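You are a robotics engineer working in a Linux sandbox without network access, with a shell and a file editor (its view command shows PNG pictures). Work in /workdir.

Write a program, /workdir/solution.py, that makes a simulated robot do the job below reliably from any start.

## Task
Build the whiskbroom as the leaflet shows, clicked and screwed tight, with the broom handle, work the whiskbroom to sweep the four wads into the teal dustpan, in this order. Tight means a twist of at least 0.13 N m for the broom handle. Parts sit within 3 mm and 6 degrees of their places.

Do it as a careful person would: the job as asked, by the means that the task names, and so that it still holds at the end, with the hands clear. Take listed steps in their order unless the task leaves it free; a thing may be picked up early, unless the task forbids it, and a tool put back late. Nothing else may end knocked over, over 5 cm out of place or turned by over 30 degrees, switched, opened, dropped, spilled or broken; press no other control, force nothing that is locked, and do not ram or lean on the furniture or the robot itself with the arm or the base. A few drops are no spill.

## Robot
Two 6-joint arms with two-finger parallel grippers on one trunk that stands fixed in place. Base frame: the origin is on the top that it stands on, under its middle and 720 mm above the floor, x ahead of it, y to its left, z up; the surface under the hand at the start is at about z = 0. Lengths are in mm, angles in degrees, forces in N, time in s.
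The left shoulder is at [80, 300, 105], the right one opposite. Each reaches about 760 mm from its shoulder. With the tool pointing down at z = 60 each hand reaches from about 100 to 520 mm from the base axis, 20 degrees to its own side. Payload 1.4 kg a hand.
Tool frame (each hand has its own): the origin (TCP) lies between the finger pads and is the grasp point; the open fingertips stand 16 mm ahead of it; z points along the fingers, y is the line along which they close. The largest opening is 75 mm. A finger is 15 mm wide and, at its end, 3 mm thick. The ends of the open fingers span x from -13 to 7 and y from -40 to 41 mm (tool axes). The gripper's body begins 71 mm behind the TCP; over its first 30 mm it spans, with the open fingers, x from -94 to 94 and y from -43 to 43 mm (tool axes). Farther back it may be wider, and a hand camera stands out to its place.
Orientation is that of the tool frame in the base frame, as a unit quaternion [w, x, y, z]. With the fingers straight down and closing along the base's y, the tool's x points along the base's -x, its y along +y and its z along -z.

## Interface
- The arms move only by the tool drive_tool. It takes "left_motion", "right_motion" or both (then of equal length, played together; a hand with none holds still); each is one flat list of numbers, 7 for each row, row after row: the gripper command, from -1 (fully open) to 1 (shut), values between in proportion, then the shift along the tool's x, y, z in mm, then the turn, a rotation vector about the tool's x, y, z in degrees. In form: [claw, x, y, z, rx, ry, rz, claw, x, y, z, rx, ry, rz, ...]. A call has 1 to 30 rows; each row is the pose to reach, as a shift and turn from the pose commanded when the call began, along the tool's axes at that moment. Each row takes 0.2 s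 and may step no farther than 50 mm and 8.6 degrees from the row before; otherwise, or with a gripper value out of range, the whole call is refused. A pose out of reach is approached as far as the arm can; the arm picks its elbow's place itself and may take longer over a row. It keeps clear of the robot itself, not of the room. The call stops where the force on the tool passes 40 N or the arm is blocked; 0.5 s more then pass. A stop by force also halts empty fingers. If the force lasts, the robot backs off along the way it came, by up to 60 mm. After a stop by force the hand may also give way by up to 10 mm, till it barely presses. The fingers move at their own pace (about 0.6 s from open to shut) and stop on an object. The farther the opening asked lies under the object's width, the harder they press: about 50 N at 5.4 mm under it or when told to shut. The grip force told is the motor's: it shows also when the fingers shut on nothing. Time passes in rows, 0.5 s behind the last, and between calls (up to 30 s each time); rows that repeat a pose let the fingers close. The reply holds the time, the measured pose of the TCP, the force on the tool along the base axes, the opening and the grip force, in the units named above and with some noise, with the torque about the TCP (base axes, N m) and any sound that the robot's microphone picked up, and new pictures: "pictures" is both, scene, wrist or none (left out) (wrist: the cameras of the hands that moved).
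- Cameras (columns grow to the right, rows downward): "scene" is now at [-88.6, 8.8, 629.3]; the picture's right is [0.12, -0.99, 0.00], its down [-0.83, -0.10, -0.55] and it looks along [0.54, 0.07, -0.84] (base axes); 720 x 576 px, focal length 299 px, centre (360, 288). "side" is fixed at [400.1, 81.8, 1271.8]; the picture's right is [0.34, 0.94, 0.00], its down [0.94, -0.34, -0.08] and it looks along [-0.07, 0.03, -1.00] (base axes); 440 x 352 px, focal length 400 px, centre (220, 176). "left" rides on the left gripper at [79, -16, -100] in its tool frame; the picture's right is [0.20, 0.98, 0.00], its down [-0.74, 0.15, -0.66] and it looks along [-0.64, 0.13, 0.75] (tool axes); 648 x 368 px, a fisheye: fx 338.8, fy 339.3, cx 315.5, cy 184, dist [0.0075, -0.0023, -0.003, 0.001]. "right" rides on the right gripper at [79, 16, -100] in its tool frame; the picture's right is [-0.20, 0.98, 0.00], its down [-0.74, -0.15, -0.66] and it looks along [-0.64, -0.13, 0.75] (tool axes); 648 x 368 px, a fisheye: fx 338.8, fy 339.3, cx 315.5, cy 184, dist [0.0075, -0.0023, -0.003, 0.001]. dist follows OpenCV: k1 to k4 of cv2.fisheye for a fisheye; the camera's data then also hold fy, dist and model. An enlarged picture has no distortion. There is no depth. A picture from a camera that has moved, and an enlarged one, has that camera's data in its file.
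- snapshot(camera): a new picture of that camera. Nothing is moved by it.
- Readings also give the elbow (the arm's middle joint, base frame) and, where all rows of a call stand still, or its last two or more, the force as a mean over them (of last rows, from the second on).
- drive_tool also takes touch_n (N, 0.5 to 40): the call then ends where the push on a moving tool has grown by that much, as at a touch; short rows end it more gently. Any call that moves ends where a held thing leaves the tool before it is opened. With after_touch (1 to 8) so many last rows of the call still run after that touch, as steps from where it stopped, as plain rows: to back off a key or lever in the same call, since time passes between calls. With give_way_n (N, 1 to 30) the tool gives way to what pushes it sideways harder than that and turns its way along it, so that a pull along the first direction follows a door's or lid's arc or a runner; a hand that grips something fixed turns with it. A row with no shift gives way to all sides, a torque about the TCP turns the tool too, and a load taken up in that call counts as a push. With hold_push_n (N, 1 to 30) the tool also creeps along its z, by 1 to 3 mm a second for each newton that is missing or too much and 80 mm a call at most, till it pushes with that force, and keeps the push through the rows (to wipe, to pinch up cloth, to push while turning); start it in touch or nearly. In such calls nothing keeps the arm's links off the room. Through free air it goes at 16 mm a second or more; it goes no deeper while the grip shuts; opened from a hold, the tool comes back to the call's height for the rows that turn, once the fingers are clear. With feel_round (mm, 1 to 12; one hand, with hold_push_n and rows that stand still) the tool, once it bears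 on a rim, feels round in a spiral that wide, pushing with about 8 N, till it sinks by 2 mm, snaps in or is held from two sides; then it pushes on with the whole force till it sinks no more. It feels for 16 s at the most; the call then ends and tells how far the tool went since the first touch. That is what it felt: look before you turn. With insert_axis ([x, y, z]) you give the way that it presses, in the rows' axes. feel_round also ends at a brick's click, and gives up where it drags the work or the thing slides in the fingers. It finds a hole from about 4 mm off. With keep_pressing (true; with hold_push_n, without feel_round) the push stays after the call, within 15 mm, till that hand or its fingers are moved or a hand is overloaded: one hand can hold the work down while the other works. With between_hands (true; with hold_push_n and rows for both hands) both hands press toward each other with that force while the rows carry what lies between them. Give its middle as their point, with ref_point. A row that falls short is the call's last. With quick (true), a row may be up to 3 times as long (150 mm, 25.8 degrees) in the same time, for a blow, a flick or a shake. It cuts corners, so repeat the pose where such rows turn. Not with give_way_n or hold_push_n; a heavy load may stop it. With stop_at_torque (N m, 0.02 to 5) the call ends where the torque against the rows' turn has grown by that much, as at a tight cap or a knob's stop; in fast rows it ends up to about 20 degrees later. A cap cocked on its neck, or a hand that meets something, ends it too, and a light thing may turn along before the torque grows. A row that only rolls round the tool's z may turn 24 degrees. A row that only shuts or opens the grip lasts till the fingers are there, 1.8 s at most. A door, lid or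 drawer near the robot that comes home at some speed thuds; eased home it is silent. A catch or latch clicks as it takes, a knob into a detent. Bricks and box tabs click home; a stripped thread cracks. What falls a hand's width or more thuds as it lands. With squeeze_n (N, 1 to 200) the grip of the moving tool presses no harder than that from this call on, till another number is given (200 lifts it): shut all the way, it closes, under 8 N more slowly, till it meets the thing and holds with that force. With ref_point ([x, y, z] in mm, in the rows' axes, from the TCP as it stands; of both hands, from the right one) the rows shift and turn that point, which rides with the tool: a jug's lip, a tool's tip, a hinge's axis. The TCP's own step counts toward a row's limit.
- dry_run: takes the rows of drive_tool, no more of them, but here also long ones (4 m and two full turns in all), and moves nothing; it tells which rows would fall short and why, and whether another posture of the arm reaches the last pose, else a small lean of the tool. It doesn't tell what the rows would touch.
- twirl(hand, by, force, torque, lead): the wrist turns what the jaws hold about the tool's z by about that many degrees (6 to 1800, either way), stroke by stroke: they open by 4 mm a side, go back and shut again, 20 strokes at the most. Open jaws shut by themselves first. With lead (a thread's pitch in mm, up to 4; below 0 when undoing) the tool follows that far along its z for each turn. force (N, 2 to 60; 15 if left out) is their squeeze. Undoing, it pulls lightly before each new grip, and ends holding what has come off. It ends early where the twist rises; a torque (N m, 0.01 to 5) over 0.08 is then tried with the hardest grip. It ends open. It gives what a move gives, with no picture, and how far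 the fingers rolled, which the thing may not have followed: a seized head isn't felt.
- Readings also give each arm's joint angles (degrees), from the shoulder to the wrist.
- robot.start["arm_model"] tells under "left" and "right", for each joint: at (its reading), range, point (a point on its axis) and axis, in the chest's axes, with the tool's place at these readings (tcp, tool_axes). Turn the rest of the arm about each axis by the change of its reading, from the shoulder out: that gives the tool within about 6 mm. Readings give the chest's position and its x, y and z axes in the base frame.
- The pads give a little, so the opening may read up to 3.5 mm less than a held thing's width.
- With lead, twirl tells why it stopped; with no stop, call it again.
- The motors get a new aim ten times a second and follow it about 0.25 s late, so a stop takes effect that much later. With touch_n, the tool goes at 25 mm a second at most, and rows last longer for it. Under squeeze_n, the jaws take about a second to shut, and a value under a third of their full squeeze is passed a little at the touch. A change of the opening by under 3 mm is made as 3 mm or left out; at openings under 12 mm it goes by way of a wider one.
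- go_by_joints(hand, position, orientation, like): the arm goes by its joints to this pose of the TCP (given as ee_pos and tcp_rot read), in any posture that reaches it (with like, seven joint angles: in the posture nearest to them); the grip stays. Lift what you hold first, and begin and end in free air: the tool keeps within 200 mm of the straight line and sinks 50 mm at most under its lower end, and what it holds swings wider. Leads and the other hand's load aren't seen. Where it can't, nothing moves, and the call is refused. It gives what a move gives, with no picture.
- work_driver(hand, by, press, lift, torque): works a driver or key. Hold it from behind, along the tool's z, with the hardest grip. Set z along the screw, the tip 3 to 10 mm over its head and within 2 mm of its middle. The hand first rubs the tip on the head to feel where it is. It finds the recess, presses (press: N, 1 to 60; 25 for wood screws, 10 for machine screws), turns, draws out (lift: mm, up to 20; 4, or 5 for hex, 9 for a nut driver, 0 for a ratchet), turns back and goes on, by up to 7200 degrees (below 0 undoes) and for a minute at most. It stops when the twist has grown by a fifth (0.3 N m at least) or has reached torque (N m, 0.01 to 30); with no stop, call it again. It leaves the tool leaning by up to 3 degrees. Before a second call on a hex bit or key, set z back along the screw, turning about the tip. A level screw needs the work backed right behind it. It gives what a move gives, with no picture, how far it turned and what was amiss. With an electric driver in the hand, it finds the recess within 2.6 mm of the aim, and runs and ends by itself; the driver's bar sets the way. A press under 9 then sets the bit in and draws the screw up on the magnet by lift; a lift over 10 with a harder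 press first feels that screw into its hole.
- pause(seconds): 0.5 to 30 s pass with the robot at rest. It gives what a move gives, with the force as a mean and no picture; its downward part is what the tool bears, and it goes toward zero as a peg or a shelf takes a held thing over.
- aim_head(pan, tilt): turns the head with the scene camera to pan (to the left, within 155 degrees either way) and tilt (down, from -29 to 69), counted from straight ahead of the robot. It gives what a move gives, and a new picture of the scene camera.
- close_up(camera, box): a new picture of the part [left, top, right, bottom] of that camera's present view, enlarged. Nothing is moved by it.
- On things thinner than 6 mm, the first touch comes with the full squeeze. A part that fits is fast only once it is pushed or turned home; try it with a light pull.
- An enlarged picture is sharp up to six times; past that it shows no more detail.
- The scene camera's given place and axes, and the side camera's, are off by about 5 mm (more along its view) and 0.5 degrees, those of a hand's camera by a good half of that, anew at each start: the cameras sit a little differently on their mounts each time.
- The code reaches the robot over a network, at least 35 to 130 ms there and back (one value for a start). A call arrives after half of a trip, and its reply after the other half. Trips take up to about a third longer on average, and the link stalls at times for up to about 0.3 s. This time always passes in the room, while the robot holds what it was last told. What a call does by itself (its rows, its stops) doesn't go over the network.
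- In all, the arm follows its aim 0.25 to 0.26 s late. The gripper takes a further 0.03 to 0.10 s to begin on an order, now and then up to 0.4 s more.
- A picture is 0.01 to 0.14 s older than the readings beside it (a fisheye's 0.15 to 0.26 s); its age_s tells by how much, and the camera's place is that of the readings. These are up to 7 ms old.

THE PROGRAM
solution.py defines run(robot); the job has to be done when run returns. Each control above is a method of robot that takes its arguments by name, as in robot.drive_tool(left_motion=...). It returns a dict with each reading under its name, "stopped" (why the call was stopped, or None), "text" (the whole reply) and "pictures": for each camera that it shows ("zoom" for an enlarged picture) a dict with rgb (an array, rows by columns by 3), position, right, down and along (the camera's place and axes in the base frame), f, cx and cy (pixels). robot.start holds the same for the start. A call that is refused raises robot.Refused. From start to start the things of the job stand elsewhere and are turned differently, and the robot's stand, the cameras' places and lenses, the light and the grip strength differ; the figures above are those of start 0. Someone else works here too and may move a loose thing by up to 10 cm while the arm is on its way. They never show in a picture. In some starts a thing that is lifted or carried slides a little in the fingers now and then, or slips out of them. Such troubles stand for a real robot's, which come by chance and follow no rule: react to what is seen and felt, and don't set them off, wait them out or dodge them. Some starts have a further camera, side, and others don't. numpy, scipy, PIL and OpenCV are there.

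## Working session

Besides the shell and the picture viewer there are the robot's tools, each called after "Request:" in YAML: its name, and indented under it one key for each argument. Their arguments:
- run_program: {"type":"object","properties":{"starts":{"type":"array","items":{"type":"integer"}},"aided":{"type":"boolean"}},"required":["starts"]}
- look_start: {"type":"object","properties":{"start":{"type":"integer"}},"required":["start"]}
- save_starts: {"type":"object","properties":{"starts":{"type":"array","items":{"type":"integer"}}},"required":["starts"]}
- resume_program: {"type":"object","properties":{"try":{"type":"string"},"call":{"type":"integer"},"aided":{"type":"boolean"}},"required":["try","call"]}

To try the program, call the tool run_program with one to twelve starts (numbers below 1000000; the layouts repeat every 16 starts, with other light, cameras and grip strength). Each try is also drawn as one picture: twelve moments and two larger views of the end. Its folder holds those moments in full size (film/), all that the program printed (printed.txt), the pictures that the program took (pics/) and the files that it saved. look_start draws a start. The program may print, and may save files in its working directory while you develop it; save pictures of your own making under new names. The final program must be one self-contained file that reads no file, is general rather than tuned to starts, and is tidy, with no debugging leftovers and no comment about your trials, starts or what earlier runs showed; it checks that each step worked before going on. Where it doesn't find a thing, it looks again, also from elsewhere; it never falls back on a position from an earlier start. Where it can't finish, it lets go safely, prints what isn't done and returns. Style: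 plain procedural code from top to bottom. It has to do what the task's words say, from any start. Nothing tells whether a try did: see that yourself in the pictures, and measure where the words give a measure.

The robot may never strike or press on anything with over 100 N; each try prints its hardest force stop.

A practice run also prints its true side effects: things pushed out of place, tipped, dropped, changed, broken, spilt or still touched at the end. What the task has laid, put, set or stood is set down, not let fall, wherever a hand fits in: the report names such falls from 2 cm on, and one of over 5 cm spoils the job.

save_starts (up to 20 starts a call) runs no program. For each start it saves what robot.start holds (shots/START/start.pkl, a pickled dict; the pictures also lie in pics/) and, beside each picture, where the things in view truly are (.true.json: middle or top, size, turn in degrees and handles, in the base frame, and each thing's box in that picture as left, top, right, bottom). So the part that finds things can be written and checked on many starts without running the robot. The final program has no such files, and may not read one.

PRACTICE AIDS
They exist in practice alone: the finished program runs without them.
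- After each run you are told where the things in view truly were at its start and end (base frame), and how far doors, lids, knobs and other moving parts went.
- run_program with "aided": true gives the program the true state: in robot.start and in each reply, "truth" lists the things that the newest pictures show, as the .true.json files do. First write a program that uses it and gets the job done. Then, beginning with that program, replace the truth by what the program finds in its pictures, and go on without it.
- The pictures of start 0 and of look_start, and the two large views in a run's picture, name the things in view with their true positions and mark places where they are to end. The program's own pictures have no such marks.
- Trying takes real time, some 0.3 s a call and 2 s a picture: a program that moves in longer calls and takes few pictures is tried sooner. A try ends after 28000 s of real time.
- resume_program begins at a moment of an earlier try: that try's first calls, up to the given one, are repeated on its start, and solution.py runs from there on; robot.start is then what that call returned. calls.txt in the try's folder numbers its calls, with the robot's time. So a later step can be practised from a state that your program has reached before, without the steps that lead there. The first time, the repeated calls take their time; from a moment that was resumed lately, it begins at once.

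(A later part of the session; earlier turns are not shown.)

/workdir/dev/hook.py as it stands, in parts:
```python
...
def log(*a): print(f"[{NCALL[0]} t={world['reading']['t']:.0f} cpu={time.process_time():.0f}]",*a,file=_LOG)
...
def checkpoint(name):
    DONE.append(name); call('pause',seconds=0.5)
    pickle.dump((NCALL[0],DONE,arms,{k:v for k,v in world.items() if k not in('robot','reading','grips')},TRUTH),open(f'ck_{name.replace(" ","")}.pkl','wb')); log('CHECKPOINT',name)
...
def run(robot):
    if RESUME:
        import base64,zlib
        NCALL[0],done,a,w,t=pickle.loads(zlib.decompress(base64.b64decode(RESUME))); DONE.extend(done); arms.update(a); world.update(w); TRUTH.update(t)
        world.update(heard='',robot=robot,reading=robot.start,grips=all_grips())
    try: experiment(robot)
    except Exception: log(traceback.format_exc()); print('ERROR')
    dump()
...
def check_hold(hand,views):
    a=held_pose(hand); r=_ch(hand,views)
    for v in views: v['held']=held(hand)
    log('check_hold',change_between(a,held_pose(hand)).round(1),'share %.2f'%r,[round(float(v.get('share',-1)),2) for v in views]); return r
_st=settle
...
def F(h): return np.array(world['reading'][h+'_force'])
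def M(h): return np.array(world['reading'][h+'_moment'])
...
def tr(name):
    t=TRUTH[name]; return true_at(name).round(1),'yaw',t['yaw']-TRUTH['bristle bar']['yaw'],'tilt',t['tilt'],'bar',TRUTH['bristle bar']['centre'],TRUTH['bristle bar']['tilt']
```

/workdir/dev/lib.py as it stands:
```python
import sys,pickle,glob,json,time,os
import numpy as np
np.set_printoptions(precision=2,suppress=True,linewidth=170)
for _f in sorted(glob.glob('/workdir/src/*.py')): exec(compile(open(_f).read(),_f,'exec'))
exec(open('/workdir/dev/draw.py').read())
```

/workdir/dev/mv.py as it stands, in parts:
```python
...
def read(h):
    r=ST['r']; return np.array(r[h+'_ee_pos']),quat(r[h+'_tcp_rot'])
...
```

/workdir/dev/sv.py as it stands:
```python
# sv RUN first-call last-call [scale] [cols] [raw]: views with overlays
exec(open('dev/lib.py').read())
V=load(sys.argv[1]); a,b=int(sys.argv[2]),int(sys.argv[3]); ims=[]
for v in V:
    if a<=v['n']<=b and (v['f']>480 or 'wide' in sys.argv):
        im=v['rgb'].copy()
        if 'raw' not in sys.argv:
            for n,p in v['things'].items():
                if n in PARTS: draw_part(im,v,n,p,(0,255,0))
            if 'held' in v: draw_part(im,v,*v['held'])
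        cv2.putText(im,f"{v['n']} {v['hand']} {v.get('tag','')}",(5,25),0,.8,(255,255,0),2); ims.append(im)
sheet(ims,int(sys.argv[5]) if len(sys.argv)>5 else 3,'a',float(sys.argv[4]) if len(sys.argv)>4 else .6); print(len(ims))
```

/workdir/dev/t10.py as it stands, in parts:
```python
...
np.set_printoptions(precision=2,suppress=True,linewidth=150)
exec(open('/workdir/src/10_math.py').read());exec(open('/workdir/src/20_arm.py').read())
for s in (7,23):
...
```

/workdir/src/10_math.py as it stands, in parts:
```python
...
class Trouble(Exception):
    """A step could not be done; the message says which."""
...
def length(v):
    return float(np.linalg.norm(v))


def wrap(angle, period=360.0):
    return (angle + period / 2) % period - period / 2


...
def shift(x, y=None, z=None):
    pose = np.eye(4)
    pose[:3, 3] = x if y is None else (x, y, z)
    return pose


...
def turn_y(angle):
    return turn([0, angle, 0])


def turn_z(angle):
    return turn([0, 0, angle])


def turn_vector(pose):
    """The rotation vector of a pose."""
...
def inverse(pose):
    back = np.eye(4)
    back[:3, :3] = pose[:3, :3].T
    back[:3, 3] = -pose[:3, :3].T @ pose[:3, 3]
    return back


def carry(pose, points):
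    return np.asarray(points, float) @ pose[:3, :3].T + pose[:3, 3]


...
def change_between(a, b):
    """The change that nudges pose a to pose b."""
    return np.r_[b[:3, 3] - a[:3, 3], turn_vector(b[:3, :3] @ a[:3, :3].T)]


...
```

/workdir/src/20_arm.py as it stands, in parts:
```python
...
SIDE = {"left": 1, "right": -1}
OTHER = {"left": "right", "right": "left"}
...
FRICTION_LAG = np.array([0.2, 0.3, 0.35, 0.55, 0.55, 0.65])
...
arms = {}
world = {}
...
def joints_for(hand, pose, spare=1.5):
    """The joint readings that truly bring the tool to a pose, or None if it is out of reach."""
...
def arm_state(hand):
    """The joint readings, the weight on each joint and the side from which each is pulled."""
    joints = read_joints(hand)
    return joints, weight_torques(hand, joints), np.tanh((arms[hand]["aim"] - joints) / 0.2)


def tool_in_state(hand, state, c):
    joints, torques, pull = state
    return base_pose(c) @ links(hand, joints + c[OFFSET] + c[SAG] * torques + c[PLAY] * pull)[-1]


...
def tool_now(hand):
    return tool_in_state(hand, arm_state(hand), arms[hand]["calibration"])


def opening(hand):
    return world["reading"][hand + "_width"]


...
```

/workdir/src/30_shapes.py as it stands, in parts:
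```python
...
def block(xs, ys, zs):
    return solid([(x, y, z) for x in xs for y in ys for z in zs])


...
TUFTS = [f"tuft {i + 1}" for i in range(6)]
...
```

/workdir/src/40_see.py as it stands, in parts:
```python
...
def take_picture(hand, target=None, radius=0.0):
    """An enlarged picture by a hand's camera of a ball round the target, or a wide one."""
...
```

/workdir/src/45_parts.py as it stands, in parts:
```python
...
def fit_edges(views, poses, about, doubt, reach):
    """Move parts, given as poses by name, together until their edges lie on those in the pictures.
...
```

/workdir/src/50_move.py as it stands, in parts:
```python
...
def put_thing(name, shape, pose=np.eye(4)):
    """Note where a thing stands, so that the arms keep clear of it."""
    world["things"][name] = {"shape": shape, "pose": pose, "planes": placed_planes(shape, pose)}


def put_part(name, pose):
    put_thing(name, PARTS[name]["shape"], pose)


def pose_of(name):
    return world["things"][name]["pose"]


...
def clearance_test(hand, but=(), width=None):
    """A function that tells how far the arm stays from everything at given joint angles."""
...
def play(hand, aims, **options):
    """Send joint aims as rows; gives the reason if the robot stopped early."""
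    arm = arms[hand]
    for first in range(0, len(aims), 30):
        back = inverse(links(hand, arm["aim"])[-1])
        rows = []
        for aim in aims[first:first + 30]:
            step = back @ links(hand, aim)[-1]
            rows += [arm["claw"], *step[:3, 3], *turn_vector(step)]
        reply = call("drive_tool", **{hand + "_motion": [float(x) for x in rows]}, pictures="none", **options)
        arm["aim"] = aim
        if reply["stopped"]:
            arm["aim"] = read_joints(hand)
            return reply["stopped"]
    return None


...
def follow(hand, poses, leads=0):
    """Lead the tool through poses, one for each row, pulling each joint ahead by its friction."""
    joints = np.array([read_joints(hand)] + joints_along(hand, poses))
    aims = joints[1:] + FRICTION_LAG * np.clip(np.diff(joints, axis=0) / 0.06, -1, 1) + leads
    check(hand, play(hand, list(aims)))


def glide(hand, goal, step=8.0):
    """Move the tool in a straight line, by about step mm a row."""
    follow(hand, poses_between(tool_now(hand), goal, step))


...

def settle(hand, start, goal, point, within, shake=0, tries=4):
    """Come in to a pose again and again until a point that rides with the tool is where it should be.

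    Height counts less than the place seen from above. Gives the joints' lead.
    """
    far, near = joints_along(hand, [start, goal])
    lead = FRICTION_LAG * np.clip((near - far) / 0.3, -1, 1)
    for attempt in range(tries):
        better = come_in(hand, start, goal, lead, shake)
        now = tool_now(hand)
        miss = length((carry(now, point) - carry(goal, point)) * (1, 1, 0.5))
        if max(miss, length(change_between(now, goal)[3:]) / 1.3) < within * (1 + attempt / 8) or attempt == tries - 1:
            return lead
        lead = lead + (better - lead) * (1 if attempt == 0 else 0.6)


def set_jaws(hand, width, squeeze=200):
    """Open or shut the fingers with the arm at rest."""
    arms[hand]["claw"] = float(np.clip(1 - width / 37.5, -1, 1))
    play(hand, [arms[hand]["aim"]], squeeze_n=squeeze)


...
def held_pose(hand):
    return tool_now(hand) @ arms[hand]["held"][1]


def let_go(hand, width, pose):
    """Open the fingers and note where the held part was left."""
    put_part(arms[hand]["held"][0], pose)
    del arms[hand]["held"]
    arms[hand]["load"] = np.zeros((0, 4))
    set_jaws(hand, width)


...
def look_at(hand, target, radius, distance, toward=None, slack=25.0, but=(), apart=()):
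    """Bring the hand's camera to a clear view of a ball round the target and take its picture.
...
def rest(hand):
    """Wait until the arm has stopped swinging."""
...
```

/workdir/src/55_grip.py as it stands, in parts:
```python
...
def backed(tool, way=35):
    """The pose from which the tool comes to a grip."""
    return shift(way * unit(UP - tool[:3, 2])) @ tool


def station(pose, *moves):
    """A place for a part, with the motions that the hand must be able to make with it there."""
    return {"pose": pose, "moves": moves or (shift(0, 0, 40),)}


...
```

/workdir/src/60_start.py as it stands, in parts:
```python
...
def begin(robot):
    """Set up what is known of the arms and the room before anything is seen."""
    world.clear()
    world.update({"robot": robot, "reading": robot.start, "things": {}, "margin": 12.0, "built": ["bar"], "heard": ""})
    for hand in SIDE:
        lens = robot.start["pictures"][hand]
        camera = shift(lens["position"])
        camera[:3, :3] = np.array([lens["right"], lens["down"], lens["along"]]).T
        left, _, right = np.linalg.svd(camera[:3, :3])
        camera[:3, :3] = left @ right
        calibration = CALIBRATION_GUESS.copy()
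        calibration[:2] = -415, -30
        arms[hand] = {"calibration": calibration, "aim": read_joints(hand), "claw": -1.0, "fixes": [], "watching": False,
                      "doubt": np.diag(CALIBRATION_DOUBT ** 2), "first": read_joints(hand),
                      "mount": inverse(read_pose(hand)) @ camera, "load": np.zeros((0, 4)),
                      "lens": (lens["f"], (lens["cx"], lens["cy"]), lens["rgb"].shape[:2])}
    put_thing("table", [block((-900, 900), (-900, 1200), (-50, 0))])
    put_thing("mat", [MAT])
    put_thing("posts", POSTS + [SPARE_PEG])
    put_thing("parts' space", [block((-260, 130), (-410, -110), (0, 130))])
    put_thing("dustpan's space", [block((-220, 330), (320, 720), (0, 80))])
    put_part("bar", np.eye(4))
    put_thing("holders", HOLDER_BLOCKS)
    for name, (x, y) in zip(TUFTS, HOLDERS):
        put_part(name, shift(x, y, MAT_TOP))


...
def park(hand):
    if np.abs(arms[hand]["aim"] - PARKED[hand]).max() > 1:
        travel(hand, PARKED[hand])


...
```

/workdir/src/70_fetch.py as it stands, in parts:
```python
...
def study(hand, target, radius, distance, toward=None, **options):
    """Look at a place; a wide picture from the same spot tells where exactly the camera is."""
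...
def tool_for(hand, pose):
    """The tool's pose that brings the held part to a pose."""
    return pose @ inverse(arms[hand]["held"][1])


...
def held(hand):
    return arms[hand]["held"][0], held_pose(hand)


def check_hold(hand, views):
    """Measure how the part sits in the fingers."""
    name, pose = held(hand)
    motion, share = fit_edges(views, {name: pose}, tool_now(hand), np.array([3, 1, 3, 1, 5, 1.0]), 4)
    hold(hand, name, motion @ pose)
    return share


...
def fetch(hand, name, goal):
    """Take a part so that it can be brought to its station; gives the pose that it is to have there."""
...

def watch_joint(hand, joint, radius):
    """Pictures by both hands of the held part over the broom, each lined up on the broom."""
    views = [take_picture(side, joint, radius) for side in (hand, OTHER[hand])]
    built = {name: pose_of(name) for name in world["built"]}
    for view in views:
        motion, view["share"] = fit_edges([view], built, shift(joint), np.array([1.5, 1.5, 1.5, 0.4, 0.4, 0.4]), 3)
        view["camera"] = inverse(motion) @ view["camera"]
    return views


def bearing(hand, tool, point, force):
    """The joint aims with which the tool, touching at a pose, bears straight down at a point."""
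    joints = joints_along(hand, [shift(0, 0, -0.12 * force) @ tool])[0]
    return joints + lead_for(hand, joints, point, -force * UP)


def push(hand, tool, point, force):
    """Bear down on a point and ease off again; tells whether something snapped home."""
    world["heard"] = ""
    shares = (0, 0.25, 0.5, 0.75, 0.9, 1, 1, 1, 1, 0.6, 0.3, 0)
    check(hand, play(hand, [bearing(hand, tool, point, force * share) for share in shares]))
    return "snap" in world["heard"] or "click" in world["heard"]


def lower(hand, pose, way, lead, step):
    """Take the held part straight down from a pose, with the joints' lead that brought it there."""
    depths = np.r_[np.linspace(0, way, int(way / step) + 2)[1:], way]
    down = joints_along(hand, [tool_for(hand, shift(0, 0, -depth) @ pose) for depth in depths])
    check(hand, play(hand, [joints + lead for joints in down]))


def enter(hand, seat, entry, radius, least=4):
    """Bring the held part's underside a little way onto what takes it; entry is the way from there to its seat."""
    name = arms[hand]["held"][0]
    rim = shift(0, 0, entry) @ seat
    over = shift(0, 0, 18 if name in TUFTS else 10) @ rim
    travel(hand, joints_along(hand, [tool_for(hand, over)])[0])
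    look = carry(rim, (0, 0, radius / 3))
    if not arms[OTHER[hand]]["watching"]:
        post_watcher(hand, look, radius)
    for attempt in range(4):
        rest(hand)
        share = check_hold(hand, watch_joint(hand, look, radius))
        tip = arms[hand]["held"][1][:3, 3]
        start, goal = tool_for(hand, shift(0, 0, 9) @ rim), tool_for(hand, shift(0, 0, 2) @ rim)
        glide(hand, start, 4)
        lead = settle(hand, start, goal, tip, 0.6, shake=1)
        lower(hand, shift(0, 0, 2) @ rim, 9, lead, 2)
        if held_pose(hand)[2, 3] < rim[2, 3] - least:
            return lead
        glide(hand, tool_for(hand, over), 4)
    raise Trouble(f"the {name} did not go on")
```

```bash
cd /workdir; ./lg 021 70 | grep -v "CHECK\|TEXT"
```

```text
[376 t=622] check_hold [-0.2 -0.9 0.3 0. 0.1 0. ] share 0.91 [0.68, 0.56]
[379 t=630] settle 2 [0.2 -0.1 -1.1] [-0.2 0.2 -0.1]
[380 t=632] [0.81 1.16 0.18 0.26 0.05 0.01] [4.6 3.1 5.7]
[381 t=632] height [-0.4 0.06 178.04] 0.69 0.65 (([-1., 2., 235.]), 'yaw', 60.0, 'tilt', 0, 'bar', [393.0, 37.0, 95.0], 0)
[381 t=632] range -100 10
[382 t=638] stroke 0.0 -100.0 [-0.13 2.33 -1.28 0.57 0.36 0.74] [-2.2 -4.7 -0.2] [0.01 -0.05 0.07]
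[383 t=638] height [0. 0. 177.64] 0.69 0.00 (([1., 2., 235.]), 'yaw', -40.0, 'tilt', 1, 'bar', [393.0, 37.0, 95.0], 0)
[388 t=646] HEARD thud, thud
[388 t=646] back [3.4 -0.75 1.56 0.02 -0.84 -1.12]
[389 t=646] height [0. 0. 177.64] 0.77 0.00 (([137.4, 81.6, 11. ]), 'yaw', 199.0, 'tilt', 90, 'bar', [393.0, 37.0, 95.0], 0)
[390 t=649] width 0.0 40.4
[391 t=655] stroke 10.0 -100.0 [-6.98 2.74 -9.42 -0.06 3.06 1.62] [-2.6 -7.9 -5.5] [0.06 0.03 0.04]
[392 t=655] height [-0. -0.07 177.24] 0.55 0.19 (([137.4, 81.6, 11. ]), 'yaw', 199.0, 'tilt', 90, 'bar', [393.0, 37.0, 95.0], 0)
[395 t=661] back [3.96 -0.92 2.35 0.02 -0.7 -1.09]
[396 t=661] height [0. 0. 177.24] 0.81 0.00 (([137.4, 81.6, 11. ]), 'yaw', 199.0, 'tilt', 90, 'bar', [393.0, 37.0, 95.0], 0)
[397 t=664] width 0.0 31.6
[398 t=669] stroke 10.0 -100.0 [-7.34 1.72 -8.7 0.15 3.04 1.68] [-2.9 -7.1 -4.4] [0.03 0.02 0.07]
[399 t=669] height [0. 0. 176.84] 0.53 0.00 (([137.4, 81.6, 11. ]), 'yaw', 199.0, 'tilt', 90, 'bar', [393.0, 37.0, 95.0], 0)
[402 t=676] back [3.54 -0.24 1.37 -0.17 -0.59 -0.9 ]
[403 t=676] height [0. 0. 176.84] 0.83 0.00 (([137.4, 81.6, 11. ]), 'yaw', 199.0, 'tilt', 90, 'bar', [393.0, 37.0, 95.0], 0)
[404 t=678] width 0.0 31.4
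[405 t=684] stroke 10.0 -100.0 [-7.16 1.64 -9.27 -0.15 3.07 1.81] [-2.3 -8.5 -5. ] [0.04 0.01 0.06]
[406 t=684] height [-0.05 -0.2 175.96] 0.55 0.21 (([137.4, 81.6, 11. ]), 'yaw', 199.0, 'tilt', 90, 'bar', [393.0, 37.0, 95.0], 0)
[409 t=690] back [3.53 -1.25 1.57 -0.05 -0.69 -0.91]
[410 t=690] height [0.13 0.02 176.35] 0.71 0.23 (([137.4, 81.6, 11. ]), 'yaw', 199.0, 'tilt', 90, 'bar', [393.0, 37.0, 95.0], 0)
[411 t=692] width 0.0 30.4
[412 t=698] stroke 10.0 -100.0 [-7.28 1.86 -9.01 -0. 3.05 1.75] [-3.8 -7.2 -4.8] [0.05 0.04 0.08]
[413 t=698] height [-0.02 -0.11 175.91] 0.60 0.18 (([137.4, 81.6, 11. ]), 'yaw', 199.0, 'tilt', 90, 'bar', [393.0, 37.0, 95.0], 0)
[416 t=705] back [2.75 -1.32 1.29 -0.11 -0.53 -1.25]
[417 t=705] height [0. 0. 175.91] 0.69 0.00 (([137.4, 81.6, 11. ]), 'yaw', 199.0, 'tilt', 90, 'bar', [393.0, 37.0, 95.0], 0)
[418 t=707] width 0.0 29.4
[419 t=713] stroke 10.0 -100.0 [-6.82 1.7 -8.99 -0.18 3.18 1.63] [-3.2 -6.8 -4.7] [0.03 0.03 0.09]
[420 t=713] height [0. 0. 175.51] 0.62 0.00 (([137.4, 81.6, 11. ]), 'yaw', 199.0, 'tilt', 90, 'bar', [393.0, 37.0, 95.0], 0)
[423 t=719] back [3.85 -0.7 1.09 0.12 -0.64 -0.99]
[424 t=719] height [0.1 0. 176.26] 0.69 0.19 (([137.4, 81.6, 11. ]), 'yaw', 199.0, 'tilt', 90, 'bar', [393.0, 37.0, 95.0], 0)
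[425 t=722] width 0.0 29.9
[426 t=728] stroke 10.0 -100.0 [-7.04 1.31 -9.39 -0.16 3.07 1.54] [-2.8 -7.2 -4.8] [0.03 0. 0.07]
[427 t=728] height [0. 0. 175.86] 0.60 0.00 (([137.4, 81.6, 11. ]), 'yaw', 199.0, 'tilt', 90, 'bar', [393.0, 37.0, 95.0], 0)
[430 t=734] back [3.51 -1.55 1.57 0.11 -0.43 -1.1 ]
[431 t=734] height [0.15 0.02 177. ] 0.59 0.19 (([137.4, 81.6, 11. ]), 'yaw', 199.0, 'tilt', 90, 'bar', [393.0, 37.0, 95.0], 0)
[432 t=736] width 0.0 30.4
```

```bash
cd /workdir; cat > dev/e9.py <<'E'
def look2(hand,tag):
    V=watch_joint(hand,np.array([0,0,182.]),30); name,pose=held(hand)
    m,s=fit_edges(V,{name:pose},pose,np.array([3,3,3,3,3,.01]),3); P=m@pose
    for v in V: v['held']=(name,P); v['tag']=tag
    log(tag,'seen',P[:3,3],'tilt',np.degrees(P[:2,2]).round(1),'read',pose[:3,3],'%.2f'%s,F(hand),tr('broom handle')[:5]); return P
def experiment(robot):
    hand='right'; seat=world['seat']; rim=shift(0,0,11)@seat
    glide(hand,tool_for(hand,shift(0,0,30)@rim),4); T=tool_now(hand)
    glide(hand,shift(0,0,235)@turn_y(60)@shift(0,0,-235)@T,10); rest(hand)
    take_picture('left',held_pose(hand)[:3,3],20)['tag']='bore'
    glide(hand,T,10)
    put_thing('work space',[block((-330,60),(-300,75),(0,400))]); study('left',np.array([0,0,182.]),40,230,(.4,-1,-.3),slack=10,but=world['built']); del world['things']['work space']
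    glide(hand,tool_for(hand,shift(0,0,10)@rim),3)
    rest(hand); check_hold(hand,watch_joint(hand,np.array([0,0,190.]),40))
    tip=arms[hand]['held'][1][:3,3]; G=inverse(rim)@tool_for(hand,rim)
    lead=settle(hand,shift(0,0,9)@rim@G,shift(0,0,2)@rim@G,tip,.4,shake=1); look2(hand,'over')
    lower(hand,shift(0,0,2)@rim,3,lead,1); look2(hand,'touch')
    for f in (3,6,10):
        play(hand,[bearing(hand,rim@G,rim[:3,3],f)+lead]*2); look2(hand,f'press{f}')
    for r in (1.5,3):
        play(hand,[bearing(hand,shift(r*np.cos(a),r*np.sin(a),0)@rim@G,rim[:3,3],3)+lead for a in np.arange(0,13,.7)]+[bearing(hand,rim@G,rim[:3,3],3)+lead]); look2(hand,f'wiggle{r}')
    ok=[a for a in range(-130,50,5) if (j:=joints_for(hand,turn_z(a)@rim@G,3)) is not None and clearance_test(hand,('shoulder','collar'),35)(j)>8]; log('range',ok[0],ok[-1])
    for a0,a1 in ((0,-30),(-30,ok[0]),(ok[0],0),(0,ok[0])):
        poses=[turn_z(a)@rim@G for a in np.linspace(a0,a1,abs(a1-a0)//4+1)]; poses+=poses[-1:]
        follow(hand,poses,np.array([bearing(hand,p,rim[:3,3],8)-joints_for(hand,p) for p in poses])); look2(hand,f'turn{a1}'); log(M(hand))
E
./mk e9 020 entered
```

```text
resume at call 371
```

Request:
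resume_program:
  try: "020_start1"
  call: 371
  aided: true

```text
start 1: the program ran to its end; ended at 621 s after 1 calls; force stops 0; side effects: none; picture: runs/022_start1/film.png
truly, at the start (base frame, mm): bristle bar middle [392.0, 36.0, 95.0], turned -89.0 degrees; broom collar middle [246.0, -154.0, 15.0], turned -104.0 degrees; grip sleeve middle [458.0, -228.0, 24.0], turned -178.0 degrees; bristle tuft middle [348.0, 311.0, 58.0], turned -89.0 degrees; bristle tuft middle [349.0, 251.0, 58.0], turned -89.0 degrees; bristle tuft middle [350.0, 191.0, 58.0], turned -89.0 degrees; bristle tuft middle [238.0, 309.0, 58.0], turned -89.0 degrees; bristle tuft middle [239.0, 249.0, 58.0], turned -89.0 degrees; bristle tuft middle [240.0, 189.0, 58.0], turned -89.0 degrees; broom shoulder middle [381.0, -177.0, 47.0], turned -89.0 degrees; broom handle middle [300.0, -155.0, 67.0], turned -89.0 degrees; hanging cap middle [253.0, -307.0, 13.0], turned -16.0 degrees; teal dustpan middle [514.0, 498.0, 32.0], turned -180.0 degrees; orange tissue wad middle [340.0, 446.0, 13.0], turned 157.0 degrees; red tissue wad middle [263.0, 437.0, 13.0], turned 15.0 degrees; small yellow t-shirt middle [606.0, 229.0, 32.0], its own corners (two of the hem, then the upper outer ends) [[527.0, 225.0, 1.0], [599.0, 233.0, 1.0], [655.0, 131.0, 1.0], [551.0, 306.0, 1.0]], the middle of its top edge [690.0, 206.0, 5.0], 21% lying open
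truly, at the end (base frame, mm): bristle bar middle [393.0, 37.0, 95.0], turned -89.0 degrees; broom collar middle [392.0, 37.0, 161.0], turned -62.0 degrees; grip sleeve middle [458.0, -228.0, 24.0], turned -178.0 degrees; bristle tuft middle [393.0, 24.0, 65.0], turned -89.0 degrees; bristle tuft middle [393.0, -1.0, 65.0], turned -89.0 degrees; bristle tuft middle [394.0, -27.0, 65.0], turned -89.0 degrees; bristle tuft middle [392.0, 101.0, 65.0], turned -89.0 degrees; bristle tuft middle [392.0, 75.0, 65.0], turned -89.0 degrees; bristle tuft middle [392.0, 50.0, 65.0], turned -89.0 degrees; broom shoulder middle [393.0, 37.0, 139.0], turned -89.0 degrees; broom handle middle [393.0, 35.0, 266.0], turned -29.0 degrees; hanging cap middle [253.0, -307.0, 13.0], turned -16.0 degrees; teal dustpan middle [514.0, 498.0, 32.0], turned -180.0 degrees; grey project board middle [302.0, 35.0, 49.0], turned -89.0 degrees; whiskbroom leaflet middle [595.0, -146.0, 133.0], turned -89.0 degrees; small yellow t-shirt middle [606.0, 229.0, 32.0], its own corners (two of the hem, then the upper outer ends) [[527.0, 225.0, 1.0], [599.0, 233.0, 1.0], [655.0, 131.0, 1.0], [551.0, 306.0, 1.0]], the middle of its top edge [690.0, 206.0, 5.0], 21% lying open
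ERROR
```

```bash
cd /workdir; ./lg 022 70 200| grep -v "CHECK\|TEXT"; python3 dev/sv.py 022 0 999 .4 6 raw
```

```text
[372 t=621] Traceback (most recent call last):
 File "solution.py", line 1721, in run
 try: experiment(robot)
 ~~~~~~~~~~^^^^^^^
 File "solution.py", line 1758, in experiment
 glide(hand,shift(0,0,235)@turn_y(60)@shift(0,0,-235)@T,10); rest(hand)
 ~~~~~^^^^^^^^^^^^^^^^^^^^^^^^^^^^^^^^^^^^^^^^^^^^^^^^^^^^^
 File "solution.py", line 1151, in glide
 follow(hand, poses_between(tool_now(hand), goal, step))
 ~~~~~~^^^^^^^^^^^^^^^^^^^^^^^^^^^^^^^^^^^^^^^^^^^^^^^^^
 File "solution.py", line 1144, in follow
 joints = np.([read_joints(hand)] + joints_along(hand, poses))
 ~~~~~~~~~~~~^^^^^^^^^^^^^
 File "solution.py", line 1132, in joints_along
 raise Trouble(f"the {hand} arm does not reach that far")
<run_path>.Trouble: the right arm does not reach that far
Traceback (most recent call last):
  File "/workdir/dev/sv.py", line 12, in <module>
    sheet(ims,int(sys.argv[5]) if len(sys.argv)>5 else 3,'a',float(sys.argv[4]) if len(sys.argv)>4 else .6); print(len(ims))
    ~~~~~^^^^^^^^^^^^^^^^^^^^^^^^^^^^^^^^^^^^^^^^^^^^^^^^^^^^^^^^^^^^^^^^^^^^^^^^^^^^^^^^^^^^^^^^^^^^^^^^^^
  File "<string>", line 3, in sheet
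ValueError: max() iterable argument is empty
```

View /workdir/v/a.png

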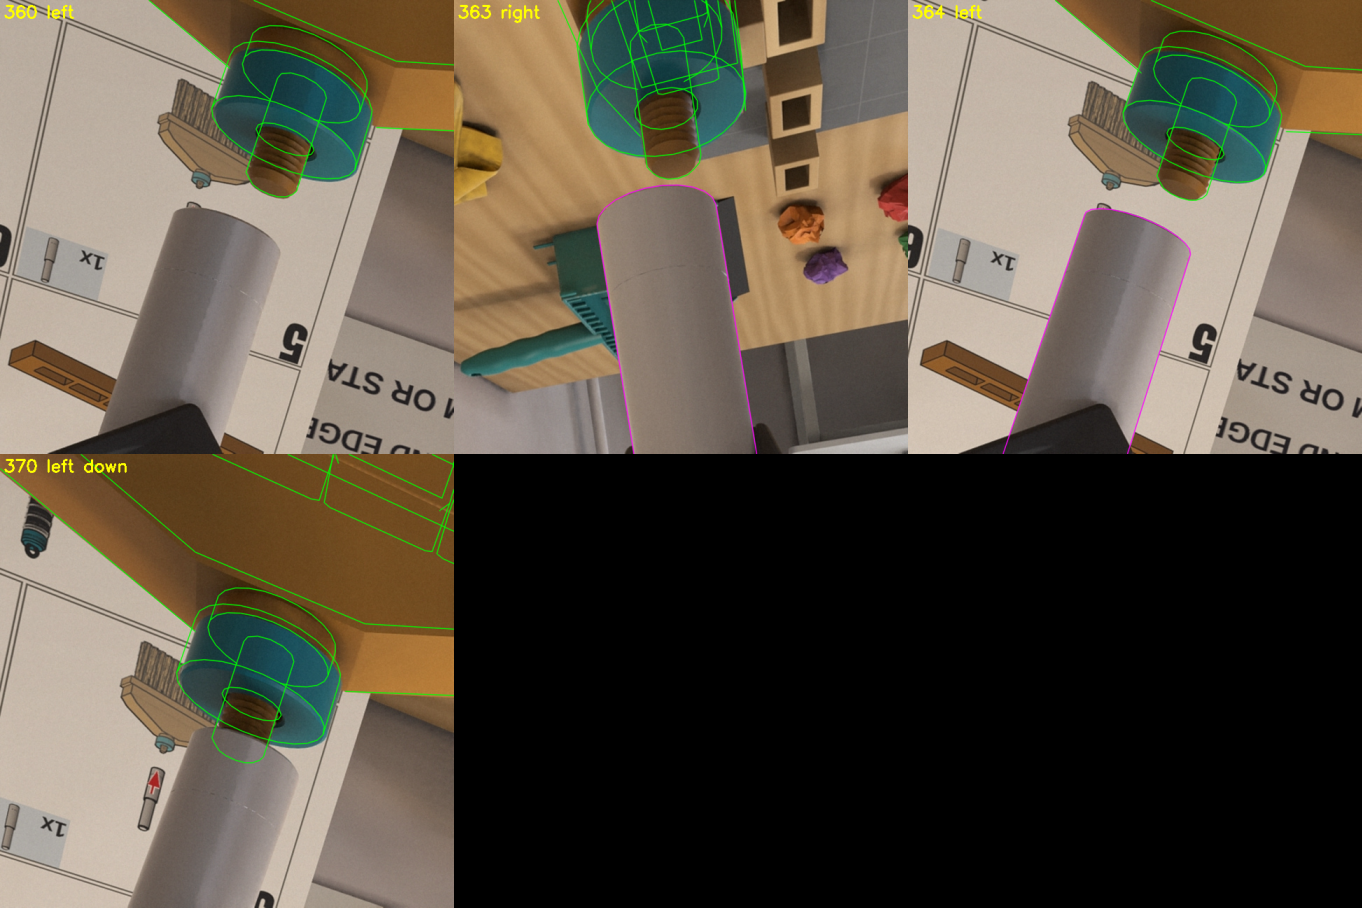

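```bash
cd /workdir; python3 - <<'E'
s=open('dev/e9.py').read()
s=s.replace("glide(hand,shift(0,0,235)@turn_y(60)@shift(0,0,-235)@T,10); rest(hand)","R=max((T@turn_z(a) for a in (-70,70)),key=lambda R:(R@arms[hand]['held'][1])[0,2]); glide(hand,R,10); rest(hand)")
s=s.replace("    take_picture('left',held_pose(hand)[:3,3],20)['tag']='bore'\n","    P=held_pose(hand); look_at('left',P[:3,3],20,170,P[:3,2],slack=15,but=['handle'])['tag']='bore'; park('left')\n")
open('dev/e9.py','w').write(s)
E
./mk e9 020 entered
```

```text
resume at call 371
```

Request:
resume_program:
  try: "020_start1"
  call: 371
  aided: true

```text
start 1: the program ran to its end; ended at 697 s after 54 calls; force stops 0; side effects: none; picture: runs/023_start1/film.png
truly, at the start (base frame, mm): bristle bar middle [392.0, 36.0, 95.0], turned -89.0 degrees; broom collar middle [246.0, -154.0, 15.0], turned -104.0 degrees; grip sleeve middle [458.0, -228.0, 24.0], turned -178.0 degrees; bristle tuft middle [348.0, 311.0, 58.0], turned -89.0 degrees; bristle tuft middle [349.0, 251.0, 58.0], turned -89.0 degrees; bristle tuft middle [350.0, 191.0, 58.0], turned -89.0 degrees; bristle tuft middle [238.0, 309.0, 58.0], turned -89.0 degrees; bristle tuft middle [239.0, 249.0, 58.0], turned -89.0 degrees; bristle tuft middle [240.0, 189.0, 58.0], turned -89.0 degrees; broom shoulder middle [381.0, -177.0, 47.0], turned -89.0 degrees; broom handle middle [300.0, -155.0, 67.0], turned -89.0 degrees; hanging cap middle [253.0, -307.0, 13.0], turned -16.0 degrees; teal dustpan middle [514.0, 498.0, 32.0], turned -180.0 degrees; orange tissue wad middle [340.0, 446.0, 13.0], turned 157.0 degrees; red tissue wad middle [263.0, 437.0, 13.0], turned 15.0 degrees; small yellow t-shirt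 middle [606.0, 229.0, 32.0], its own corners (two of the hem, then the upper outer ends) [[527.0, 225.0, 1.0], [599.0, 233.0, 1.0], [655.0, 131.0, 1.0], [551.0, 306.0, 1.0]], the middle of its top edge [690.0, 206.0, 5.0], 21% lying open
truly, at the end (base frame, mm): bristle bar middle [392.0, 37.0, 95.0], turned -89.0 degrees; broom collar middle [392.0, 37.0, 161.0], turned -63.0 degrees; grip sleeve middle [458.0, -228.0, 24.0], turned -178.0 degrees; bristle tuft middle [392.0, 24.0, 65.0], turned -89.0 degrees; bristle tuft middle [392.0, -1.0, 65.0], turned -89.0 degrees; bristle tuft middle [393.0, -27.0, 65.0], turned -89.0 degrees; bristle tuft middle [391.0, 100.0, 65.0], turned -89.0 degrees; bristle tuft middle [391.0, 75.0, 65.0], turned -89.0 degrees; bristle tuft middle [391.0, 50.0, 65.0], turned -89.0 degrees; broom shoulder middle [392.0, 37.0, 139.0], turned -90.0 degrees; broom handle middle [392.0, 37.0, 229.0], turned -129.0 degrees; hanging cap middle [253.0, -307.0, 13.0], turned -16.0 degrees; teal dustpan middle [514.0, 498.0, 32.0], turned -180.0 degrees; grey project board middle [302.0, 35.0, 49.0], turned -89.0 degrees; small yellow t-shirt middle [606.0, 229.0, 32.0], its own corners (two of the hem, then the upper outer ends) [[527.0, 225.0, 1.0], [599.0, 233.0, 1.0], [655.0, 131.0, 1.0], [551.0, 306.0, 1.0]], the middle of its top edge [690.0, 206.0, 5.0], 21% lying open; whiskbroom leaflet middle [595.0, -146.0, 133.0], turned -89.0 degrees
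```

```bash
cd /workdir; ./lg 023 70 200| grep -v "CHECK\|TEXT"; python3 dev/sv.py 023 0 999 .36 6 raw
```

```text
[389 t=649] check_hold [-0.7 -0.8 -0.4 -0.4 0.5 0. ] share 0.95 [0.64, 0.57]
[393 t=659] settle 4 [-0.1 0.8 -0.4] [0. -0.1 0. ]
[395 t=659] over seen [-1.18 2.06 178.47] tilt [-0.1 -0.6] read [-0.07 0.79 178.85] 0.81 [-1.8 -0.9 -2.6] (([-2., 2., 237.]), 'yaw', 60.0, 'tilt', 1)
[398 t=661] touch seen [-1.45 1.35 177.07] tilt [-0.1 -0. ] read [-0.25 0.23 177.08] 0.86 [5.3 2.7 5. ] (([-2., 1., 235.]), 'yaw', 60.0, 'tilt', 1)
[401 t=662] press3 seen [-2.35 0.3 177.1 ] tilt [0.3 0.1] read [-0.72 -1.04 176.57] 0.88 [2.5 1. 3.5] (([-3. , 1.1, 235. ]), 'yaw', 60.0, 'tilt', 0)
[404 t=664] press6 seen [-2.34 0.42 176.89] tilt [0.3 0.2] read [-0.77 -1.2 175.68] 0.88 [-4.2 -1.9 0.4] (([-3. , 1.1, 235. ]), 'yaw', 60.0, 'tilt', 0)
[407 t=666] press10 seen [-2.35 0.56 176.95] tilt [-0. -0.1] read [-0.59 -1.77 174.08] 0.86 [1.9 0.9 13.3] (([-3. , 0.1, 234. ]), 'yaw', 60.0, 'tilt', 1)
[410 t=671] wiggle1.5 seen [0.34 -0.62 172.2 ] tilt [-0. 0.8] read [-0.01 -2.34 173.49] 0.88 [0.6 -0.7 -1.4] (([0., 0., 231.]), 'yaw', 60.0, 'tilt', 0)
[413 t=676] wiggle3 seen [0.44 -0.59 172.16] tilt [0.3 0.6] read [0.17 -2.01 172.45] 0.88 [5.5 3.5 3.7] (([0., 0., 230.]), 'yaw', 60.0, 'tilt', 0)
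[413 t=676] range -100 10
[416 t=679] turn-30 seen [-1.37 -2.54 171.06] tilt [0.9 0.9] read [-1.84 -3.37 170.14] 0.50 [0.5 0.7 5.6] (([-0., -1., 230.]), 'yaw', 30.0, 'tilt', 0)
[416 t=679] [0. -0.01 0.11]
[419 t=684] turn-100 seen [0.35 -0.33 168.82] tilt [0.6 0.3] read [-3.47 1.58 170.17] 0.73 [-1.4 -5.1 -0.1] (([-0., 0., 229.]), 'yaw', -40.0, 'tilt', 0)
[419 t=684] [0.12 -0.25 0.04]
[422 t=690] turn0 seen [0.43 -0.84 171.62] tilt [0.2 0.7] read [1.03 -4.4 170.48] 0.82 [-5. -1.1 -0.5] (([0., 0., 230.]), 'yaw', 59.0, 'tilt', 0)
[422 t=690] [0.21 -0.06 -0.08]
[425 t=697] turn-100 seen [0.32 -0.4 169.17] tilt [0.4 0.3] read [-3.4 1.24 170.77] 0.73 [-1. -6.3 -2.1] (([-0., 0., 229.]), 'yaw', -40.0, 'tilt', 0)
[425 t=697] [0.08 -0.28 0.04]
26
```

```bash
cd /workdir; python3 dev/sv.py 023 370 396 .6 3 
```

```text
6
```

View /workdir/v/a.png

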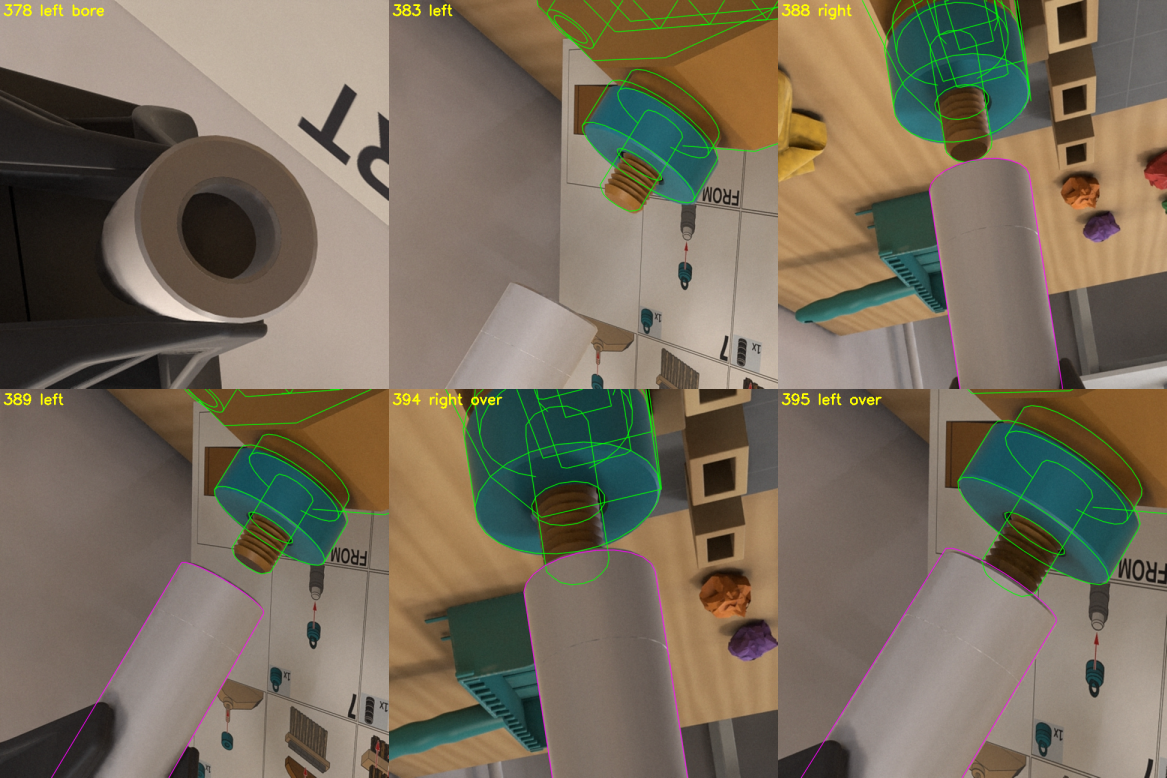

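```bash
cd /workdir; python3 - <<'E'
def sub(f,a,b):
    s=open(f).read(); assert a in s,(f,a); open(f,'w').write(s.replace(a,b,1))
sub('src/20_arm.py','''np.tanh((arms[hand]["aim"] - joints) / 0.2)''','''arms[hand]["pull"]''')
sub('src/20_arm.py','''def tool_in_state(''','''def note_aim(hand, aim):
    """Keep track of how a new aim takes up first the friction and then the play of each joint."""
    arm = arms[hand]
    ahead = arm["lag"] + aim - arm["aim"]
    arm["aim"], arm["lag"] = aim, np.clip(ahead, -FRICTION_LAG, FRICTION_LAG)
    arm["pull"] = np.clip(arm["pull"] + (ahead - arm["lag"]) / 0.1, -1, 1)


def tool_in_state(''')
sub('src/50_move.py','''            rows += [arm["claw"], *step[:3, 3], *turn_vector(step)]
''','''            rows += [arm["claw"], *step[:3, 3], *turn_vector(step)]
            note_aim(hand, aim)
''')
sub('src/50_move.py','''        arm["aim"] = aim
''','')
sub('src/60_start.py','''"claw": -1.0,''','''"lag": np.zeros(6), "pull": np.zeros(6), "claw": -1.0,
                     ''')
sub('src/50_move.py','''def settle(hand, start, goal, point, within, shake=0, tries=4):''','''def settle(hand, start, goal, point, within, shake=0, tries=4, lead=None):''')
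sub('src/50_move.py','''    lead = FRICTION_LAG * np.clip((near - far) / 0.3, -1, 1)
''','''    if lead is None:
        lead = FRICTION_LAG * np.clip((near - far) / 0.3, -1, 1)
''')
s=open('src/70_fetch.py').read()
a=s.index('def watch_joint('); b=s.index('def bearing(')
s=s[:a]+'''def look_at_broom(hand, point, radius):
    """A picture of the broom round a point; it corrects the arm's idea of where the broom stands."""
    view = take_picture(hand, point, radius)
    built = {name: pose_of(name) for name in world["built"]}
    motion, view["share"] = fit_edges([view], built, shift(point), np.array([1.5, 1.5, 1.5, 0.4, 0.4, 0.4]), 3)
    if view["share"] > 0.25:
        view["camera"] = inverse(motion) @ view["camera"]
        arms[hand]["calibration"][:3] -= carry(motion, point) - point
    return view


def watch_joint(hand, joint, radius):
    """Measure with both cameras where the held part is over the broom."""
    return check_hold(hand, [look_at_broom(side, joint, radius) for side in (hand, OTHER[hand])])


'''+s[b:]
a=s.index('    for attempt in range(4):\n        rest(hand)\n        share = check_hold')
s=s[:a]+'''    rest(hand)
    watch_joint(hand, look, radius)
    glide(hand, tool_for(hand, shift(0, 0, 9) @ rim), 4)
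    lead = None
    for attempt in range(7):
        start, goal = (tool_for(hand, shift(0, 0, height) @ rim) for height in (9, 2.5))
        lead = settle(hand, start, goal, arms[hand]["held"][1][:3, 3], 0.5, shake=1, lead=lead)
        watch_joint(hand, look, radius)
        if length((held_pose(hand) - rim)[:2, 3]) < (1.2 if name in TUFTS else 0.7) + 0.1 * attempt:
            lower(hand, shift(0, 0, 2.5) @ rim, 9, lead, 2)
            if held_pose(hand)[2, 3] < rim[2, 3] - least:
                return lead
            lower(hand, held_pose(hand), -8, lead, 4)
    raise Trouble(f"the {name} did not go on")
'''
s=s.replace("int(way / step) + 2","int(abs(way) / step) + 2")
open('src/70_fetch.py','w').write(s)
sub('dev/hook.py',"        world.update(heard=''","        for h in SIDE: arms[h].setdefault('lag',np.zeros(6)); arms[h].setdefault('pull',np.zeros(6))\n        world.update(heard=''")
sub('dev/hook.py',"'share %.2f'%r,","'at',held_pose(hand)[:3,3].round(1),'share %.2f'%r,")
E
cat > dev/e9.py <<'E'
SEATS={"shoulder": (101, 12.7), "collar": (154.2, 22.8), "handle": (166.2, 11), "sleeve": (224.2, 57), "cap": (273.2, 8)}
FULL={'shoulder':'broom shoulder','sleeve':'grip sleeve','collar':'broom collar','cap':'hanging cap','handle':'broom handle'}
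def height(hand,z):
    c=arms[hand]['calibration'][:3].copy(); v=look_at_broom(hand,np.array([0,0,170.]),28); v['tag']='h'
    m,s=fit_edges([v],{'handle':shift(0,0,z)},shift(0,0,z),np.array([.1,.1,3,.5,.5,.01]),2)
    v['held']=('handle',m@shift(0,0,z)); log('height',(m@shift(0,0,z))[:3,3],'%.2f %.2f'%(v['share'],s),(arms[hand]['calibration'][:3]-c).round(1),tr('broom handle')[:3],TRUTH['bristle bar']['centre'],TRUTH['bristle bar']['yaw']); return (m@shift(0,0,z))[2,3]
def experiment(robot):
    hand='right'; seat=world['seat']; rim=shift(0,0,11)@seat
    glide(hand,tool_for(hand,shift(0,0,10)@rim),3)
    enter(hand,seat,11,30,3.3); log(held_pose(hand)[:3,3]); park('left')
    z=172.2; G=inverse(arms[hand]['held'][1])
    ok=[a for a in range(-130,50,5) if (j:=joints_for(hand,turn_z(a)@rim@G,3)) is not None and clearance_test(hand,('shoulder','collar'),41)(j)>8]; log('range',ok[0],ok[-1])
    a0=0; sq=[10,15,20,28,36,200]; still=0; height(hand,z); last=None
    for k in range(26):
        A=np.linspace(a0,ok[0],int((a0-ok[0])/7)+2); base=shift(0,0,z-rim[2,3])@rim@G
        poses=[shift(0,0,(a-a0)*1.5/360)@turn_z(a)@base for a in A]; poses+=poses[-1:]
        follow(hand,poses,np.array([bearing(hand,p,np.array([0,0,z]),2)-joints_for(hand,p) for p in poses])); log('stroke',change_between(poses[-1],tool_now(hand)).round(1),F(hand),M(hand))
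        if k==0: del arms[hand]['held']; arms[hand]['load']=np.zeros((0,4))
        set_jaws(hand,39)
        z=height(hand,z-.4); yaw=TRUTH['broom handle']['yaw']
        if last is not None and abs(wrap(yaw-last,180))<45: still+=1
        last=yaw
        if still==len(sq): break
        a0=min(ok[-1],30); base=shift(0,0,z-rim[2,3])@rim@G
        follow(hand,[turn_z(a)@base for a in np.linspace(ok[0],a0,int((a0-ok[0])/7.5)+2)]+[turn_z(a0)@base]); e=change_between(turn_z(a0)@base,tool_now(hand))
        if k<3: height(hand,z)
        set_jaws(hand,0,sq[still]); log('back',e[:3].round(1),'width',opening(hand),world['reading']['right_grasp_force'])
    put_part('handle',seat); world['built'].append('handle'); glide(hand,backed(tool_now(hand)),6); checkpoint('handle')
    for name in ('sleeve','cap'):
        park('left'); z,e=SEATS[name]
        seat=fetch(hand,name,station(shift(0,0,z),shift(0,0,e+10)))
        lead=enter(hand,seat,e,30,3.5)
        lower(hand,shift(0,0,e-6.5)@seat,e-6.5,lead,3); log('down',change_between(seat,held_pose(hand)),F(hand))
        take_picture('left',(0,0,z),60)['tag']='down'; log(tr(FULL[name]))
        for f in (6,10,15,20):
            ok=push(hand,tool_for(hand,seat),seat[:3,3],f); take_picture('left',(0,0,z),60)['tag']='pushed'; log('push',f,ok,change_between(seat,held_pose(hand)),tr(FULL[name]))
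            if ok: break
        tool=tool_now(hand); let_go(hand,opening(hand)+15,seat); glide(hand,backed(tool),6); world['built'].append(name)
        take_picture('left',(0,0,z),60)['tag']='left'; log(tr(FULL[name]))
        checkpoint(name)
E
./mk e9 020 entered
```

```text
resume at call 371
```

Request:
resume_program:
  try: "020_start1"
  call: 371
  aided: true

```text
start 1: the program ran to its end; ended at 840 s after 104 calls; force stops 0; side effects: none; picture: runs/024_start1/film.png
truly, at the start (base frame, mm): bristle bar middle [392.0, 36.0, 95.0], turned -89.0 degrees; broom collar middle [246.0, -154.0, 15.0], turned -104.0 degrees; grip sleeve middle [458.0, -228.0, 24.0], turned -178.0 degrees; bristle tuft middle [348.0, 311.0, 58.0], turned -89.0 degrees; bristle tuft middle [349.0, 251.0, 58.0], turned -89.0 degrees; bristle tuft middle [350.0, 191.0, 58.0], turned -89.0 degrees; bristle tuft middle [238.0, 309.0, 58.0], turned -89.0 degrees; bristle tuft middle [239.0, 249.0, 58.0], turned -89.0 degrees; bristle tuft middle [240.0, 189.0, 58.0], turned -89.0 degrees; broom shoulder middle [381.0, -177.0, 47.0], turned -89.0 degrees; broom handle middle [300.0, -155.0, 67.0], turned -89.0 degrees; hanging cap middle [253.0, -307.0, 13.0], turned -16.0 degrees; teal dustpan middle [514.0, 498.0, 32.0], turned -180.0 degrees; orange tissue wad middle [340.0, 446.0, 13.0], turned 157.0 degrees; red tissue wad middle [263.0, 437.0, 13.0], turned 15.0 degrees; small yellow t-shirt middle [606.0, 229.0, 32.0], its own corners (two of the hem, then the upper outer ends) [[527.0, 225.0, 1.0], [599.0, 233.0, 1.0], [655.0, 131.0, 1.0], [551.0, 306.0, 1.0]], the middle of its top edge [690.0, 206.0, 5.0], 21% lying open
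truly, at the end (base frame, mm): bristle bar middle [392.0, 37.0, 95.0], turned -89.0 degrees; broom collar middle [392.0, 37.0, 161.0], turned -65.0 degrees; grip sleeve middle [458.0, -228.0, 24.0], turned -178.0 degrees; bristle tuft middle [392.0, 24.0, 65.0], turned -89.0 degrees; bristle tuft middle [393.0, -1.0, 65.0], turned -89.0 degrees; bristle tuft middle [393.0, -27.0, 65.0], turned -89.0 degrees; bristle tuft middle [392.0, 101.0, 65.0], turned -89.0 degrees; bristle tuft middle [392.0, 75.0, 65.0], turned -89.0 degrees; bristle tuft middle [392.0, 50.0, 65.0], turned -89.0 degrees; broom shoulder middle [392.0, 37.0, 139.0], turned -90.0 degrees; broom handle middle [392.0, 37.0, 225.0], turned 113.0 degrees; hanging cap middle [253.0, -307.0, 13.0], turned -16.0 degrees; teal dustpan middle [514.0, 498.0, 32.0], turned -180.0 degrees; grey project board middle [302.0, 35.0, 49.0], turned -89.0 degrees; purple tissue wad middle [316.0, 536.0, 14.0], turned 20.0 degrees; orange tissue wad middle [340.0, 446.0, 13.0], turned 157.0 degrees
ERROR
```

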